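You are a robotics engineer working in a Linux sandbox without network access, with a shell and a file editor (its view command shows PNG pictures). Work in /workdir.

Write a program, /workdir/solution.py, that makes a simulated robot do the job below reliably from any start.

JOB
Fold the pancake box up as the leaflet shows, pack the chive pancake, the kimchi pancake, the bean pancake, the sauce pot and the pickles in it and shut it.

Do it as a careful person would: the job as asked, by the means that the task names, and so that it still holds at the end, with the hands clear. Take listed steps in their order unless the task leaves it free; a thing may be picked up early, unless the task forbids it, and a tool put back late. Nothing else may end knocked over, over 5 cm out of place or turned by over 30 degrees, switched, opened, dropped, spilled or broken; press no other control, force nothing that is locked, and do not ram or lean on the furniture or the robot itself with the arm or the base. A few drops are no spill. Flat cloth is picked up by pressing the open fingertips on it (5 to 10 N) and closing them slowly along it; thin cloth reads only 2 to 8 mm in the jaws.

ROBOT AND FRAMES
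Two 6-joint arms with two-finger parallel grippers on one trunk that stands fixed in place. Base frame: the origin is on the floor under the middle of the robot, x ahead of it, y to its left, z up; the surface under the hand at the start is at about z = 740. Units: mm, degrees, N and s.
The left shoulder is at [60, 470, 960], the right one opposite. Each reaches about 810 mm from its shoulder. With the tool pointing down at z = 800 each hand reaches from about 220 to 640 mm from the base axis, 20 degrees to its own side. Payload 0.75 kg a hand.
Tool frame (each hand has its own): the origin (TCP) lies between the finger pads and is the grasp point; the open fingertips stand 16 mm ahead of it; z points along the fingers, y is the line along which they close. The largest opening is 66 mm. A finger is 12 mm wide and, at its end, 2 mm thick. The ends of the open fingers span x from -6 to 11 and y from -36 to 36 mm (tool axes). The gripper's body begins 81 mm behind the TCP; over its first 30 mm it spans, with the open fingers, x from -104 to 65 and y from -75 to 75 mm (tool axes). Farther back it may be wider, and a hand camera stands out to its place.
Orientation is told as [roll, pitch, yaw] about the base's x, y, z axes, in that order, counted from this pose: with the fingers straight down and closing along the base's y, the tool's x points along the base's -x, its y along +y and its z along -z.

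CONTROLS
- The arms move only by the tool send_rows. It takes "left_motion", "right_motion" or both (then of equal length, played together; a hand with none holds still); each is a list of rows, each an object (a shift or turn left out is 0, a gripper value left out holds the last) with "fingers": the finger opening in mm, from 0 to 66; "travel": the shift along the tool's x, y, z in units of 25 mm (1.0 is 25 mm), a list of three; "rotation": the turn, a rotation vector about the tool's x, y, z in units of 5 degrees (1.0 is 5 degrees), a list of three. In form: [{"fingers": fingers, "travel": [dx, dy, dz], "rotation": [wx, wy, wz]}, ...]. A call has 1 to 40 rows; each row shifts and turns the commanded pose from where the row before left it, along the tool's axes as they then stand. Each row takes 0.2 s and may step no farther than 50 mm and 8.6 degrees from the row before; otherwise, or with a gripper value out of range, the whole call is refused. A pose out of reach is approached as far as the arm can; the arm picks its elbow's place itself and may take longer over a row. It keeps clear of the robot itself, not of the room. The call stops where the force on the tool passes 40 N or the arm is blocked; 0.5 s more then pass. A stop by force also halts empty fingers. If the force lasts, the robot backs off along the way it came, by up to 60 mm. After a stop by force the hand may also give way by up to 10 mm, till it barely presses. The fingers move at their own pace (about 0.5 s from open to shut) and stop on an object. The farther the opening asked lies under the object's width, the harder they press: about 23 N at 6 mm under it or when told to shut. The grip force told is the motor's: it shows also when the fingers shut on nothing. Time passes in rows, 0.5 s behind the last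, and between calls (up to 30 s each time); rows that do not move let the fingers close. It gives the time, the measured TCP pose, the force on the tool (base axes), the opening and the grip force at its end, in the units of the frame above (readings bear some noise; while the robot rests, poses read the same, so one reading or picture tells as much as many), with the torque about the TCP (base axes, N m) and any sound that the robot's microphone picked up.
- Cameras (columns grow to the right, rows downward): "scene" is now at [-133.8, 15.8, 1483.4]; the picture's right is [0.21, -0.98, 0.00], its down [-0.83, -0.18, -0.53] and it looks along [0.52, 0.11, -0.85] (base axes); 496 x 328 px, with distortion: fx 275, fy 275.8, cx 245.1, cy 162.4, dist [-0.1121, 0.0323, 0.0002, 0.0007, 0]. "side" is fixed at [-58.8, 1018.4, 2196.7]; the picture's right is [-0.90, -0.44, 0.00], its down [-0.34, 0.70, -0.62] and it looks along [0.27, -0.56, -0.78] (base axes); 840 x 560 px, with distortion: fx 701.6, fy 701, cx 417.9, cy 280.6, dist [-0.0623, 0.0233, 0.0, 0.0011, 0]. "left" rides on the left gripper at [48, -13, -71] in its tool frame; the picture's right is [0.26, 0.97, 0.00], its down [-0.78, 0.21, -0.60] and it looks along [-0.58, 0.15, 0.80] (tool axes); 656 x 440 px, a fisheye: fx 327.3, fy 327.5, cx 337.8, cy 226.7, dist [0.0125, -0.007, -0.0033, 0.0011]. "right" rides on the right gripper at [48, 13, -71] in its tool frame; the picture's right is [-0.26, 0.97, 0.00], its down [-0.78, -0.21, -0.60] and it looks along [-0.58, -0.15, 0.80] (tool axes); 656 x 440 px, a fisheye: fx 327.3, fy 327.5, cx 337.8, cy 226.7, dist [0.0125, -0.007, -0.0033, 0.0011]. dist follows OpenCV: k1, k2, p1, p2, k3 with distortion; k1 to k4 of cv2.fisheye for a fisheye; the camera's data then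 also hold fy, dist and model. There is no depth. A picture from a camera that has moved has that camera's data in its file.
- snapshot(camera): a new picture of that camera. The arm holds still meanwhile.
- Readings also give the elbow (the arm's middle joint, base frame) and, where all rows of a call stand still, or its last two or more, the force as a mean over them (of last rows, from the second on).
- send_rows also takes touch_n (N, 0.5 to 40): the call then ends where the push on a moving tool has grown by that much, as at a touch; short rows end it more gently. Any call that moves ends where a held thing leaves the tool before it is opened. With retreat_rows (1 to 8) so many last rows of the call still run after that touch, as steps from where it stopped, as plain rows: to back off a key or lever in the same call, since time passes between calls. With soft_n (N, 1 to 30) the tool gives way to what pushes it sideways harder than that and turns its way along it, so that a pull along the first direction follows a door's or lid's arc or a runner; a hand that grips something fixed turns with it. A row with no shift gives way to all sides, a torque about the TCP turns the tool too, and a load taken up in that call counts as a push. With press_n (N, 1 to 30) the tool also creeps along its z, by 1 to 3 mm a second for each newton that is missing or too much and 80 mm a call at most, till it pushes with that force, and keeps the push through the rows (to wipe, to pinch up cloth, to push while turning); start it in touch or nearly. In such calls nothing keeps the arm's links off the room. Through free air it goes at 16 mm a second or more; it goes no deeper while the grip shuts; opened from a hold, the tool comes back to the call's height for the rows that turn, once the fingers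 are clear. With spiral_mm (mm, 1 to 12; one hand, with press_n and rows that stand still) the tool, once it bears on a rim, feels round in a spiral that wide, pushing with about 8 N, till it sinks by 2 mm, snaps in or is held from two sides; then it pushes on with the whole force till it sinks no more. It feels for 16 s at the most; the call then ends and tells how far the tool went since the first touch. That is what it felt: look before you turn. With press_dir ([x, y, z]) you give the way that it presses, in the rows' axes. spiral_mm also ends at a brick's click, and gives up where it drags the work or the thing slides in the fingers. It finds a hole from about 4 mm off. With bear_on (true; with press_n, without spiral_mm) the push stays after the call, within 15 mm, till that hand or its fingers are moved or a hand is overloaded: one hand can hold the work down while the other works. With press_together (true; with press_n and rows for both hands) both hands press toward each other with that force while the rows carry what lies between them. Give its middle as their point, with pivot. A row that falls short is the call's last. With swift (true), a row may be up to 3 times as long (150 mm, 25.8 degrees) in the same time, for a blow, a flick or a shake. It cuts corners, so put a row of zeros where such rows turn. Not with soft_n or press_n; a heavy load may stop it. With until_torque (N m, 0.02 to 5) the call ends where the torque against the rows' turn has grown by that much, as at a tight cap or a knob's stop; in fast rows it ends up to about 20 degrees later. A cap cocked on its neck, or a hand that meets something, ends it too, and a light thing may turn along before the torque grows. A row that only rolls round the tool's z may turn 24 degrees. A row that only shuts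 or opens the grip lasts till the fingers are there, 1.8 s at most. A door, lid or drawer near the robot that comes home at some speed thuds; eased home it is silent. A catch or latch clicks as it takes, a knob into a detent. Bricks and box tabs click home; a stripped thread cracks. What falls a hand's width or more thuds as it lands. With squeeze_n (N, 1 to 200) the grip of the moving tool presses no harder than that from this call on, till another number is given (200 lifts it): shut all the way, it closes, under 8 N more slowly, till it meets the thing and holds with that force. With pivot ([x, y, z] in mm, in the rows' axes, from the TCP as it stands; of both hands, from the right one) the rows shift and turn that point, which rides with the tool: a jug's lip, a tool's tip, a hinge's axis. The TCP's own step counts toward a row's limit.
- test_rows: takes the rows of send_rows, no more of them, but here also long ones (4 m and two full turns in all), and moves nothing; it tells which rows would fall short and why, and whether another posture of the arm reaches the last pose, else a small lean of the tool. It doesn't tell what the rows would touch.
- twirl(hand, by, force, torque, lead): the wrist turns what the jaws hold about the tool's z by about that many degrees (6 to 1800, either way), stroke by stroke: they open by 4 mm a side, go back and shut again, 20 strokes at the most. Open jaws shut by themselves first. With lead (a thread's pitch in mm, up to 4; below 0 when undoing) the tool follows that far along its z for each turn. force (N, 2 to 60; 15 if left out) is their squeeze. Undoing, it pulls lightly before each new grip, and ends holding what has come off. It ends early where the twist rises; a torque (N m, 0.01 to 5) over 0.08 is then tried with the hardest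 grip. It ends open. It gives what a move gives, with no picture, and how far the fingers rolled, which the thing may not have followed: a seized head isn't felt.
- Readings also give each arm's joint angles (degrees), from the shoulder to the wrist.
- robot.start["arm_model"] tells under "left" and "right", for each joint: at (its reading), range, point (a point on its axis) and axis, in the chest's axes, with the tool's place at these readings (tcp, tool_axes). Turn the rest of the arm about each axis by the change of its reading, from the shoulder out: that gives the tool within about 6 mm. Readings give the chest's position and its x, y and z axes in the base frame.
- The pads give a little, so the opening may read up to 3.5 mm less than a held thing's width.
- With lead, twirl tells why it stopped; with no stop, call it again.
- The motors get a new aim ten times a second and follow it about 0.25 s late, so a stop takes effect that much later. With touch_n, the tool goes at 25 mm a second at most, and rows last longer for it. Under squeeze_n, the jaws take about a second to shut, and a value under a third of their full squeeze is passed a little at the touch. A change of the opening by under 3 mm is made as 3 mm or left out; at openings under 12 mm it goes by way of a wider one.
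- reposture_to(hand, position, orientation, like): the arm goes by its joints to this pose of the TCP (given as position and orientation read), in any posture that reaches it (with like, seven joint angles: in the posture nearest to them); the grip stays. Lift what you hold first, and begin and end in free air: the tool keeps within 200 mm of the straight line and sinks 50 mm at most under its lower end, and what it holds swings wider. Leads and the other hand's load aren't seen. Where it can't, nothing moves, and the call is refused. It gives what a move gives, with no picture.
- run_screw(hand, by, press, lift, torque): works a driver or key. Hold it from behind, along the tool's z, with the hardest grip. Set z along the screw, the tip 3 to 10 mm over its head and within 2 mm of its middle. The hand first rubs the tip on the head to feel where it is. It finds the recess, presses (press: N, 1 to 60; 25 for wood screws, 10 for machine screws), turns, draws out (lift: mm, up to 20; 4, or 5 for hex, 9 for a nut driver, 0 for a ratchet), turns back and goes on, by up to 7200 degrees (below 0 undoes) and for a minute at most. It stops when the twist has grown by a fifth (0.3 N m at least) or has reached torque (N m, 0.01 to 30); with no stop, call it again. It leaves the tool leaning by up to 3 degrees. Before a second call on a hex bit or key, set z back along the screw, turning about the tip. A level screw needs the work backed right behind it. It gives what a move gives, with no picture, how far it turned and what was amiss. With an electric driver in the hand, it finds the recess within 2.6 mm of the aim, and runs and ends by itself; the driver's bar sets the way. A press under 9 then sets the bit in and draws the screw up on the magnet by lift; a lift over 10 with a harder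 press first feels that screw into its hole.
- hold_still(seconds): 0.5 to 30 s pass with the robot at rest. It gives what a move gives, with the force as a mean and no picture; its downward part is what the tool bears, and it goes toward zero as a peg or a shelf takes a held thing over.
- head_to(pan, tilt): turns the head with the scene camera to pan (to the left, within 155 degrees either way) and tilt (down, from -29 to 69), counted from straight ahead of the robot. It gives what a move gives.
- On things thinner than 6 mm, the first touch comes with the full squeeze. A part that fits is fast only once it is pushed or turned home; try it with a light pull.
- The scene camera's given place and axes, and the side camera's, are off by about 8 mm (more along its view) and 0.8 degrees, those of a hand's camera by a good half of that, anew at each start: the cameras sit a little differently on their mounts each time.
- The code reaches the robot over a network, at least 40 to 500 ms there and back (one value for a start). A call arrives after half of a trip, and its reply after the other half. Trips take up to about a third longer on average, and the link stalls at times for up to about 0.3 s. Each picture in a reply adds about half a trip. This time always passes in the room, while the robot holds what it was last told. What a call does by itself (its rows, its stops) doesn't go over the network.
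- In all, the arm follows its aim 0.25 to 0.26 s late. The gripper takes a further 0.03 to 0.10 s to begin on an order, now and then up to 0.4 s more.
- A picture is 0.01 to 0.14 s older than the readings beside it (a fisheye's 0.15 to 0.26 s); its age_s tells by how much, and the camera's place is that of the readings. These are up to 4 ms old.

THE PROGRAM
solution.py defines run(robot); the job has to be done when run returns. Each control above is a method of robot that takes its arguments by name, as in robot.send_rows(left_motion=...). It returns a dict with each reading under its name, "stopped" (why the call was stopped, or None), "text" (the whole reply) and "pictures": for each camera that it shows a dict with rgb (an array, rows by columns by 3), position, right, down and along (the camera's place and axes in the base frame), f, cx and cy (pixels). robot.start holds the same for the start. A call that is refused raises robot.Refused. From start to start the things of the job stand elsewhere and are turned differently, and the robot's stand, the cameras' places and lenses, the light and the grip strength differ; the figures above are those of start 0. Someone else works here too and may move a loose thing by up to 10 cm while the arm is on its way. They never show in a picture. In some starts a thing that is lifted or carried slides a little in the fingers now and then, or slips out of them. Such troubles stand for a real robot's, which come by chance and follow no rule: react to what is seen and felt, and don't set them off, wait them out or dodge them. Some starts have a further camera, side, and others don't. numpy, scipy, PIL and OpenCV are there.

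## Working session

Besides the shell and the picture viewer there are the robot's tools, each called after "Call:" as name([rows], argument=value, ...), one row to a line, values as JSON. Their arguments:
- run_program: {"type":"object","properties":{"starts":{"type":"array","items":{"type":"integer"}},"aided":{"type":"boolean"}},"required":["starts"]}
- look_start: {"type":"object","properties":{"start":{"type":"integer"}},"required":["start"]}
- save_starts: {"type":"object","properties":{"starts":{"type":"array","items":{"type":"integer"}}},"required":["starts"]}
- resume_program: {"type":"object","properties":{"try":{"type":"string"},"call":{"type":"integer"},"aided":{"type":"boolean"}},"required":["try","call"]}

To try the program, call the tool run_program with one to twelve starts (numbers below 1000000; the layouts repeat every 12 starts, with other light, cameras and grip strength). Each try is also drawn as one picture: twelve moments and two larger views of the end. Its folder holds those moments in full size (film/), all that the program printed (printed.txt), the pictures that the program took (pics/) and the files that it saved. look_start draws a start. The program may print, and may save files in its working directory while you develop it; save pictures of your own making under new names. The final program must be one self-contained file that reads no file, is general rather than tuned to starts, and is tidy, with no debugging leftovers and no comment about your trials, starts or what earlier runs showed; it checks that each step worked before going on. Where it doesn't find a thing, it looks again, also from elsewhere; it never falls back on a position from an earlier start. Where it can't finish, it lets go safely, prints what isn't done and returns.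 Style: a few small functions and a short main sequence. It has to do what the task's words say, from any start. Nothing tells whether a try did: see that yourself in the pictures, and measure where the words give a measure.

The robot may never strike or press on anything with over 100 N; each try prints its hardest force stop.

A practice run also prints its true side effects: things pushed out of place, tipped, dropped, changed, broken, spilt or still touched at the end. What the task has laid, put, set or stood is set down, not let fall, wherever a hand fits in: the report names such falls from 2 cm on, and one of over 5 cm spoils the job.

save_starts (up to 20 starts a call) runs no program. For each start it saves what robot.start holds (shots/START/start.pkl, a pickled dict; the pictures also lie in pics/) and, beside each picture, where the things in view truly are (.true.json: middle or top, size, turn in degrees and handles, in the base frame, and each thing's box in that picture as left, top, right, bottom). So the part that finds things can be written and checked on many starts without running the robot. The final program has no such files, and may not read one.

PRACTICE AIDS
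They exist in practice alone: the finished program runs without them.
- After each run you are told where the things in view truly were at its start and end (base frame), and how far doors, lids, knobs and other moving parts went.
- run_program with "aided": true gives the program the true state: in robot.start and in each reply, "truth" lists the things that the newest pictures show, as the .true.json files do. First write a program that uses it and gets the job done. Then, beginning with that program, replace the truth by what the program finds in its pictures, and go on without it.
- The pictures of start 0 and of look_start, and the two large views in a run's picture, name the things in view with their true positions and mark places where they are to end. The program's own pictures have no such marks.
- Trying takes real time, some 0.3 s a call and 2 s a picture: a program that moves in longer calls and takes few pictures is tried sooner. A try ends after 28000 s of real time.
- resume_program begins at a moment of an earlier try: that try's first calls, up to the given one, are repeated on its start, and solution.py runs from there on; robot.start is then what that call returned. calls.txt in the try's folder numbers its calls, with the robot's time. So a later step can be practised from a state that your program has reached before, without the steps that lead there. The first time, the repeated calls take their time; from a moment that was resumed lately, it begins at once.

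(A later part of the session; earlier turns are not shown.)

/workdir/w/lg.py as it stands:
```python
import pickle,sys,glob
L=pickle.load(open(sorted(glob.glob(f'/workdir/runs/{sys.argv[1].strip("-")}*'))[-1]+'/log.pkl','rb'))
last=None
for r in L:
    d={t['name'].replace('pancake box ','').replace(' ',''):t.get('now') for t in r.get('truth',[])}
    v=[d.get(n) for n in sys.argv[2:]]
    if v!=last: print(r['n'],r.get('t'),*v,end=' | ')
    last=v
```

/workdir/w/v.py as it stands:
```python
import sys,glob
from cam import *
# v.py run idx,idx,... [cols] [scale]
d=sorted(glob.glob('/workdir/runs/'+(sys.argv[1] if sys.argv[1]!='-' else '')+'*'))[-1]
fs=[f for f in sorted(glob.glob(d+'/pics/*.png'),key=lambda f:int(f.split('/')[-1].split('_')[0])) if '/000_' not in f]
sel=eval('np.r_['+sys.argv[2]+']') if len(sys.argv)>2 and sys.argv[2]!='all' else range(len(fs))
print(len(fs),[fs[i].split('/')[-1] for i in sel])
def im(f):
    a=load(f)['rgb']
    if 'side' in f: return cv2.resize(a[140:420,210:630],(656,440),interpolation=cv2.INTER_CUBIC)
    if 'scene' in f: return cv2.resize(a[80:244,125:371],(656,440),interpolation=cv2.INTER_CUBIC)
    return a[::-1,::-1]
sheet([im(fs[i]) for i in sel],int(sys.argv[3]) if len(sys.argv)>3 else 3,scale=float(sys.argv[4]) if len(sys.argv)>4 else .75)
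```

```bash
cd /workdir/w; python3 lg.py 033 lid lidflap rightlidwing backwall | cut -c1-700; echo; python3 v.py 033 0,2,3 3 .8
```

```text
0 494.7 None 1.2 None None | 194 497.5 None None None 35.1 | 197 509.8 None 1.2 0.0 None | 198 511.2 7.8 1.2 0.0 None | 202 516.4 7.3 1.2 0.3 None | 203 525.0 -16.2 -17.8 127.3 None | 204 527.2 -16.3 -17.7 127.5 None | 206 None None -17.7 127.5 None | 207 530.8 None -8.0 77.6 None | 208 532.4 -4.4 None 73.6 None | 209 533.8 None None 73.6 None | 210 None None -8.0 73.6 None | 211 536.9 None -8.0 None 30.7 | 213 549.0 -4.4 None None 30.7 | 214 551.4 None None None 30.7 | 215 552.8 None -8.0 None None | 217 554.8 -4.4 None None None | 218 555.8 None -8.0 None None | 220 566.4 -4.4 -8.0 None None | 223 None -4.4 None None None | 224 572.1 None None None None | 228 578.1 None None None 30.7 | 23

18 ['240_scene.png', '254_left.png', '258_left.png']
```

View /workdir/w/a.png

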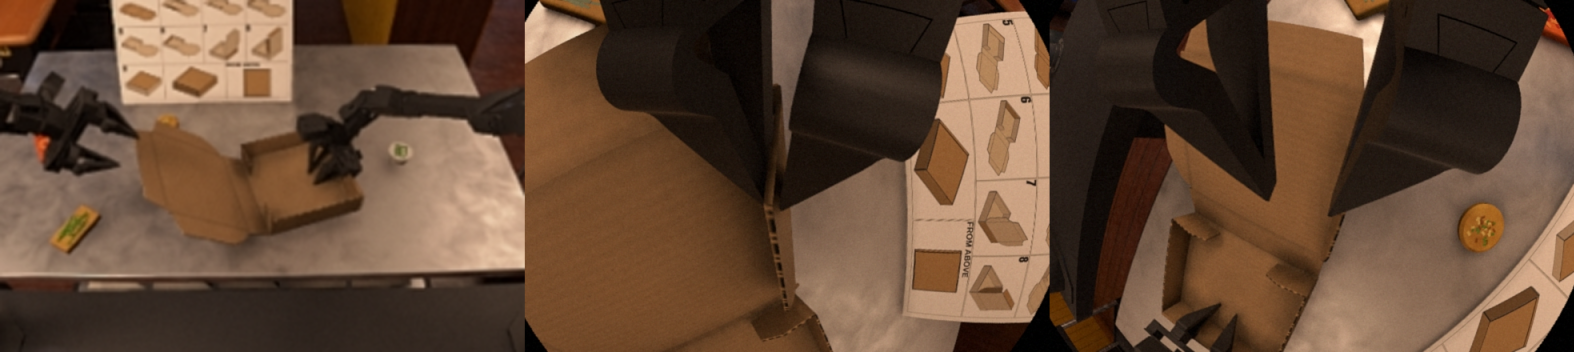

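```bash
cd /workdir/w && cat core.py rig.py room.py
```

```text
import re
import cv2
import numpy as np
from dataclasses import dataclass, replace
from scipy.spatial import cKDTree
from scipy.spatial.transform import Rotation

# ---------------------------------------------------------------- geometry

X, Y, Z = np.eye(3)
DOWN = np.diag([-1.0, 1.0, -1.0])
TABLE = 740.0


def rot(axis, degrees):
    """Rotation matrix about a unit axis."""
    return cv2.Rodrigues(np.radians(degrees) * np.asarray(axis, float))[0]


def unit(v):
    return np.asarray(v) / (np.linalg.norm(v, axis=-1, keepdims=True) + 1e-12)


def capped(v, most):
    return v * min(1, most / (np.linalg.norm(v) + 1e-12))


def turn_between(a, b):
    """Rotation vector, in degrees and in the axes a, that takes a to b."""
    return Rotation.from_matrix(a.T @ b).as_rotvec(degrees=True)


def sin(degrees):
    return np.sin(np.radians(degrees))


def cos(degrees):
    return np.cos(np.radians(degrees))


def atan(y, x):
    return np.degrees(np.arctan2(y, x))


def acos(x):
    return np.degrees(np.arccos(np.clip(x, -1, 1)))


# ---------------------------------------------------------------- arms

UPPER, FORE, HAND, CRANK = 305.9, 300.0, 199.7, 11.3
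TIP = np.array([4.1, 0.0, 16.4])
GIVE = np.array([0.6, 0.216, 0.25, 1.5, 0.6, 2.0])  # degrees a joint yields per N m
EASY = np.array([0, 0, 0, 0, 40, 0])


class Arm:
    """One arm: its kinematics, and commands that allow for friction, sag and load."""

    def __init__(self, name, reply):
        self.name = name
        self.shoulder = np.array([60.0, 470.0 if name == "left" else -470.0, 960.0])
        self.signs = np.array([-1, 1, 1, -1, 1, -1]) if name == "left" else np.ones(6)
        self.offsets = np.zeros(6)
        self.drag = np.array([[.05, .55, .4, .15, .1, .1], [0] * 6, [0, -.1, -.13, -.8, -.5, 0]]).T.copy()
        spread = np.array([[.1, .3, .3, .1, .1, .1], [0, .04, .04, 0, 0, 0], [0, .04, .04, .4, .3, 0]]).T
        self.doubt = np.array([np.diag(s ** 2) for s in spread])
        self.read(reply)
        self.rebase()

    def read(self, reply):
        angles = reply[self.name + "_orientation"]
        self.reading = (np.array(reply[self.name + "_position"], float),
                        Rotation.from_euler("xyz", angles, degrees=True).as_matrix() @ DOWN)
        self.joints = np.delete(reply[self.name + "_joint angles"], 2) * self.signs
        self.force = np.array(reply[self.name + "_force"], float)
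        self.opening = reply[self.name + "_opening"]

    def rebase(self):
        """Take the measured pose as the commanded one, as the robot does after a stop."""
        self.command = self.reading
        self.aim = self.joints + self.offsets
        self.heading, self.trim = np.zeros(6), np.zeros(6)
        self.push = np.zeros(3)
        self.gap = self.opening

    def forward(self, q):
        """Fingertip midpoint and tool axes at the joint angles q."""
        waist = rot(Z, q[0])
        upper, fore = waist @ rot(Y, q[1] + CRANK), waist @ rot(Y, q[1] + q[2])
        axes = fore @ rot(Z, q[3]) @ rot(Y, q[4]) @ rot(Z, q[5])
        return self.shoulder + UPPER * upper[:, 2] + FORE * fore[:, 2] + axes @ (TIP + HAND * Z), axes

    def wrist(self, tip, axes):
        return tip - axes @ (TIP + HAND * Z) - self.shoulder

    def inverse(self, tip, axes, like):
        """The joint angles nearest to `like` that give this pose."""
        wrist = self.wrist(tip, axes)
        span = np.clip(np.linalg.norm(wrist), 50, UPPER + FORE - 1)
        waist, slope = atan(wrist[1], wrist[0]), acos(unit(wrist)[2])
        upper = slope - acos((UPPER ** 2 + span ** 2 - FORE ** 2) / (2 * UPPER * span))
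        fore = slope + acos((FORE ** 2 + span ** 2 - UPPER ** 2) / (2 * FORE * span))
        m = (rot(Z, waist) @ rot(Y, fore)).T @ axes
        roll, pitch, spin = atan(m[1, 2], m[0, 2]), acos(m[2, 2]), atan(m[2, 1], -m[2, 0])
        arm = [waist, upper - CRANK, fore - upper + CRANK]
        flipped = [roll - np.copysign(180, roll), -pitch, spin - np.copysign(180, spin)]
        return min(np.array([arm + [roll, pitch, spin], arm + flipped]), key=lambda q: abs(q - like).sum())

    def jacobian(self, q):
        """Fingertip travel in mm per degree of each joint."""
        tip = self.forward(q)[0]
        return np.array([self.forward(q + step)[0] - tip for step in 0.01 * np.eye(6)]).T * 100

    def compliance(self):
        """Fingertip travel in mm per newton."""
        jacobian = self.jacobian(self.aim)
        return jacobian * GIVE @ jacobian.T * 0.0573

    def where(self):
        """True fingertip midpoint and tool axes; the pose reading is finer than the joints' readings."""
        (tip, axes), (read_tip, read_axes) = self.forward(self.joints + self.offsets), self.forward(self.joints)
        tcp, fine_axes = self.reading
        return tip + tcp + fine_axes @ TIP - read_tip, axes @ read_axes.T @ fine_axes

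    def drag_terms(self):
        """Per joint: the way it moves, that times its load, and its load from gravity."""
        q = self.aim
        fore = rot(Y, q[1] + q[2])
        rolled = fore @ rot(Z, q[3])
        hand = 0.71 * np.cross(Z, rolled @ rot(Y, q[4]) @ Z)
        elbow = 3.75 * sin(q[1] + q[2]) + hand[1]
        load = np.array([0, elbow + 6.45 * sin(q[1] + CRANK), elbow, hand @ fore[:, 2], hand @ rolled[:, 1], 0])
        return np.c_[self.heading, self.heading * abs(load), load]

    def row(self, q, gap, push):
        """The row that brings the joints to q while the fingertips exert `push`."""
        self.heading = np.clip(self.heading + (q - self.aim) / 0.15, -1, 1)
        self.aim, self.gap, self.push = q, gap, push
        lead = (self.drag_terms() * self.drag).sum(1) + GIVE * (push @ self.jacobian(q)) * 0.0573
        tip, axes = self.forward(q - self.offsets + self.trim + lead)
        old_tcp, old_axes = self.command
        shift, turn = capped(tip - axes @ TIP - old_tcp, 48), capped(turn_between(old_axes, axes), 8.3)
        self.command = (old_tcp + shift, old_axes @ rot(turn, 1))
        return {"travel": (shift @ old_axes / 25).tolist(), "rotation": (turn / 5).tolist(),
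                "fingers": float(np.clip(gap, 0, 66))}

    def learn(self):
        """Refine friction and sag from where a move through free air came to rest."""
        tcp, axes = self.command
        lag = self.inverse(tcp + axes @ TIP, axes, self.joints) - self.joints
        for j, terms in enumerate(self.drag_terms()):
            if abs(terms[0]) > 0.99:
                gain = self.doubt[j] @ terms / (terms @ self.doubt[j] @ terms + 0.15 ** 2)
                self.drag[j] += gain * np.clip(lag[j] - terms @ self.drag[j], -0.6, 0.6)
                self.doubt[j] -= np.outer(gain, terms @ self.doubt[j])


# ---------------------------------------------------------------- motion in the box's frame

@dataclass
class Pose:
    """Fingertip midpoint, tool axes, opening and the force to exert, in the box's frame."""
    at: np.ndarray
    axes: np.ndarray
    gap: float
    push: np.ndarray

    def moved(self, shift, **changes):
        return replace(self, at=self.at + shift, **changes)

    def pushing(self, push):
        return replace(self, push=np.array(push, float))

    def above(self, height):
        return self.moved(max(0, height - self.at[2]) * Z, push=np.zeros(3))


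def pose(at, axes, gap=0, finger=None, push=(0, 0, 0)):
    """A pose with the fingertips' midpoint at `at`, or with the fingertip on the side `finger` there."""
    side = 0 if finger is None else np.sign(axes[:, 1] @ finger)
    return Pose(np.array(at, float) - side * gap / 2 * axes[:, 1], axes, gap, np.array(push, float))


def upright(yaw):
    """Tool axes with the fingers down and the back of the hand facing `yaw`."""
    return rot(Z, yaw) @ DOWN


def lean(toward, degrees):
    """The rotation that tips the wrist toward a level direction."""
    return rot(unit(np.cross(Z, toward)), degrees)


class Frame:
    """The box's frame: x away from the robot, y toward the lid, z up; a mirror image if the lid lies right."""

    def __init__(self, origin, toward_lid):
        self.origin = np.array([origin[0], origin[1], TABLE])
        y = unit([toward_lid[0], toward_lid[1], 0])
        self.sense = np.sign(y[1])
        self.axes = np.c_[self.sense * np.cross(y, Z), y, Z]

    def world(self, points):
        return np.asarray(points) @ self.axes.T + self.origin

    def local(self, points):
        return (points - self.origin) @ self.axes

    def world_pose(self, p):
        return self.world(p.at), self.axes @ p.axes * [1, self.sense, 1]

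    def local_pose(self, tip, axes, gap, push):
        return Pose(self.local(tip), self.axes.T @ axes * [1, self.sense, 1], gap, push @ self.axes)


class Rig:
    """Both arms, moved by poses in the box's frame."""

    def __init__(self, robot):
        self.robot = robot
        self.arms = [Arm(name, robot.start) for name in ("left", "right")]
        self.frame = Frame([400, 0], Y)
        self.angles = {}

    @property
    def back(self):
        """The arm on the lid's side."""
        return self.arms[int(self.frame.sense < 0)]

    @property
    def front(self):
        return self.other(self.back)

    def other(self, arm):
        return self.arms[arm is self.arms[0]]

    def call(self, control, **arguments):
        reply = getattr(self.robot, control)(**arguments)
        if "left_position" in reply:
            for arm in self.arms:
                arm.read(reply)
        return reply

    def aimed(self, arm):
        return self.frame.local_pose(*arm.forward(arm.aim), arm.gap, arm.push)

    def reached(self, arm):
        return self.frame.local_pose(*arm.where(), arm.opening, arm.push)

    def line(self, arm, poses, step):
        """Joint targets, a row each, along straight lines through the poses."""
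        q, a, targets = arm.aim, self.aimed(arm), []
        for b in poses:
            turn = turn_between(a.axes, b.axes)
            rows = max(np.linalg.norm(b.at - a.at) / step, np.linalg.norm(turn) / min(step, 6),
                       np.linalg.norm(b.push - a.push) / 3)
            for s in np.linspace(0, 1, int(rows) + 2)[1:]:
                p = Pose(a.at + s * (b.at - a.at), a.axes @ rot(turn, s), 0, 0)
                q = arm.inverse(*self.frame.world_pose(p), q)
                targets.append((q, a.gap + s * (b.gap - a.gap), self.frame.axes @ (a.push + s * (b.push - a.push))))
            a = b
        return targets

    def swing(self, arm, goal, like):
        """Joint targets that turn the wrist's joints evenly while the fingertips go straight."""
        tip, axes = self.frame.world_pose(goal)
        first, last = arm.aim, arm.inverse(tip, axes, like)
        start = arm.forward(first)[0]
        rows = max(np.linalg.norm(tip - start) / 35, abs(last - first).sum() / 9)
        targets = []
        for s in np.linspace(0, 1, int(rows) + 2)[1:]:
            q = first + s * (last - first)
            for _ in range(4):
                jacobian = arm.jacobian(q)[:, :3]
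                miss = start + s * (tip - start) - arm.forward(q)[0]
                q[:3] += np.linalg.solve(jacobian.T @ jacobian + 3 * np.eye(3), jacobian.T @ miss)
            targets.append((q, goal.gap, np.zeros(3)))
        return targets

    def play(self, plans, wait=1, carrying=False, **options):
        """Send the joint targets of one or both arms; tells whether they ran to the end."""
        done, count = 0, max(map(len, plans.values())) + wait
        while done < count:
            batch = range(done, min(done + 40, count))
            rows = {arm.name + "_motion": [arm.row(*plan[min(i, len(plan) - 1)]) for i in batch]
                    for arm, plan in plans.items()}
            stop = self.call("send_rows", **rows, **options)["stopped"]
            if stop and "left the tool" in stop and not carrying:
                for arm in plans:
                    arm.command = arm.reading
                done += max(1, int(re.findall(r"\d+", stop + " 1")[0]))
            elif stop:
                for arm in plans:
                    arm.rebase()
                return False
            else:
                done += 40
        for arm in plans:
            arm.aim = arm.inverse(*arm.forward(arm.aim), arm.joints)
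        return True

    def go(self, arm, *poses, step=20, **options):
        return self.play({arm: self.line(arm, poses, step)}, **options)

    def travel(self, arm, goal, height=110):
        """Go up, across and down to a pose in free air."""
        here = self.aimed(arm)
        if here.at[2] < height - 1:
            self.go(arm, here.above(0), here.above(height))
            arm.learn()
        arm.trim[:] = 0
        self.play({arm: self.swing(arm, goal.above(height), arm.inverse(*self.frame.world_pose(goal), EASY))})
        arm.learn()
        if goal.at[2] < height - 1:
            self.go(arm, goal)
            arm.learn()

    def settle(self, arm, within=1.0):
        """Take out what is left of the position error, in free air."""
        goal = arm.aim
        for _ in range(3):
            if np.linalg.norm(arm.where()[0] - arm.forward(goal)[0]) < within:
                break
            arm.aim = arm.joints + arm.offsets
            miss = goal - arm.aim
            miss[3:] = 0
            arm.aim = goal - miss
            arm.trim += np.where(miss * arm.heading > 0, miss, 0) * (abs(arm.heading) > 0.99)
            self.play({arm: [(goal, arm.gap, arm.push)]})


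# ---------------------------------------------------------------- the box

def both_halves(half):
    return half + [(-x, y) for x, y in half[::-1]]


def blank():
    """Each panel's parent, the way it runs from its crease, the crease's place that way, and its outline."""
    panels = {
        "base": (None, X, 0, both_halves([(101.5, -96.5), (101.5, 96.5)])),
        "front": ("base", -Y, 96.5, both_halves([(101.5, -96.5), (101.5, -144.7)])),
        "top": ("front", -Y, 144.7, both_halves([(99, -144.7), (98.5, -151.2)])),
        "inner": ("top", -Y, 151.2, both_halves([(98.5, -151.2), (95.5, -197), (74, -197), (72, -200),
                                                 (38, -200), (36, -197)])),
        "back": ("base", Y, 96.5, both_halves([(101.5, 96.5), (101.5, 144.7)])),
        "lid": ("back", Y, 144.7, both_halves([(97, 144.7), (97, 328)])),
        "flap": ("lid", Y, 328, both_halves([(92.4, 328), (80.5, 368)]))}
    for s, end in ((1, "far "), (-1, "near ")):
        for name, parent, way, crease, outline in (
                ("side", "base", s * X, 101.5, [(101.5, -93.3), (149.7, -93.3), (149.7, 93.3), (101.5, 93.3)]),
                ("front ear", end + "side", -Y, 93.3,
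                 [(103.5, -93.3), (103.5, -152.4), (137.7, -152.4), (147.7, -131.5), (147.7, -93.3)]),
                ("back ear", end + "side", Y, 93.3,
                 [(103.5, 93.3), (103.5, 149), (137.7, 149), (147.7, 129), (147.7, 93.3)]),
                ("wing", "lid", s * X, 97, [(97, 149), (105, 153), (115.2, 159.8), (125.2, 172.8),
                                            (137, 194.5), (137, 305.5), (97, 321.5)])):
            panels[end + name] = (parent, way, crease, [(s * x, y) for x, y in outline])
    return panels


PANELS = blank()


def folded(name, points, angles):
    """Where points of a panel of the flat blank lie when the creases stand at these angles."""
    while name:
        parent, way, crease, _ = PANELS[name]
        hinge = crease * way + 1.5 * Z
        points, name = (points - hinge) @ rot(np.cross(way, Z), angles.get(name, 0)).T + hinge, parent
    return points


def rim(name, step=6):
    """Points round a panel of the flat blank."""
    corners = np.array([(x, y, 1.5) for x, y in PANELS[name][3]])
    return np.vstack([np.linspace(a, b, int(np.linalg.norm(b - a) / step) + 1, endpoint=False)
                      for a, b in zip(corners, np.roll(corners, -1, 0))])


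def walls(angles, without=()):
    """Points on the edges of all panels that stand up."""
    points = np.vstack([folded(name, rim(name), angles) for name in PANELS if name not in without])
    return np.vstack([points[points[:, 2] > 12], -99 * Z])


# ---------------------------------------------------------------- room for the hands

def shell(*spans, step=14):
    grid = np.stack(np.meshgrid(*[np.linspace(a, b, int((b - a) / step) + 2) for a, b in spans], indexing="ij"), -1)
    outside = np.ones(grid.shape[:3], bool)
    outside[1:-1, 1:-1, 1:-1] = False
    return grid[outside]


GRIPPER = np.vstack([shell((-20, 20), (-77, 77), (-100, -73)), shell((20, 67), (-30, 30), (-93, -72)),
                     shell((-110, -40), (-22, 22), (-138, -92)), shell((-38, 25), (-35, 35), (-225, -100))]) - TIP
FOREARM = shell((-28, 28), (-32, 32), (-FORE, 0), step=33)
FINGER = np.array([(x, y, z) for z in np.linspace(16.4, -73, 12)
                   for low, high in [(np.interp(-z, [-16.4, 50, 73], [-1, -26, -20]),
                                      np.interp(-z, [-16.4, 35, 50, 73], [9.3, 20, 29, 20]))]
                   for x, y in ((low, (16.4 - z) * 0.088), (high, (16.4 - z) * 0.088), (4, (16.4 - z) * 0.088),
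                                (4, np.interp(-z, [-16.4, 10, 35, 57], [2, 13, 22, 26])))]) - TIP


def hull(arm, q, gap):
    """Points on the fingers, and on the rest of the hand and the forearm, in the robot's frame."""
    tip, axes = arm.forward(q)
    finger = FINGER + gap / 2 * Y
    forearm = FOREARM @ (rot(Z, q[0]) @ rot(Y, q[1] + q[2])).T + arm.wrist(tip, axes) + arm.shoulder
    return np.vstack([finger, finger * [1, -1, 1]]) @ axes.T + tip, np.vstack([GRIPPER @ axes.T + tip, forearm])


def slack(frame, arm, poses, hands=None, card=None):
    """By how many mm a path keeps within the arm's range and clear of the room, the other hand and the card."""
    room, last = [], EASY
    for p in poses:
        tip, axes = frame.world_pose(p)
        q = arm.inverse(tip, axes, last)
        fingers, body = hull(arm, q, p.gap)
        x, y, z = (points := np.vstack([fingers, body])).T
        room += [582 - np.linalg.norm(arm.wrist(tip, axes)), 5 * (67 - q[1]), 2 * (160 - abs(q[3])),
                 3 * (120 - q[4]), 3 * (q[4] + 100), 3 * (abs(q[4]) - 8), 2 * (165 - abs(q[5])),
                 np.hypot(np.maximum(x - 175, 0), np.maximum(z - 833, 0)).min() - 42,
                 np.where((abs(y) < 330) & (z < 1020), 605 + 0.4 * (z - TABLE) - x, 99).min(),
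                 body[:, 2].min() - TABLE - 32]
        if last is not EASY:
            room.append(90 - abs(q - last).max())
        if hands:
            room.append(hands.query(points, distance_upper_bound=60)[0].min() - 20)
        if card:
            room.append(3 * (card.query(points, distance_upper_bound=30)[0].min() - 4))
        last = q
    return min(room)


def swept(frame, arm, poses):
    """All that an arm takes up in these poses."""
    return cKDTree(np.vstack([part for p in poses for part in hull(arm, arm.inverse(*frame.world_pose(p), EASY), p.gap)]))


def best(score, *ranges, tries=250):
    """The values that score highest; each range is (least, liked, most)."""
    least, liked, most = np.array(ranges, float).T
    random = np.random.default_rng(0)

    def worth(values):
        return min(score(*values), 15) - 6 * np.linalg.norm((values - liked) / (most - least + 1e-9))
    top, top_worth = liked, worth(liked)
    for spread in np.geomspace(0.6, 0.03, tries):
        values = np.clip(top + spread * (most - least) * random.normal(size=len(top)), least, most)
        if (new := worth(values)) > top_worth:
            top, top_worth = values, new
    return top
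```

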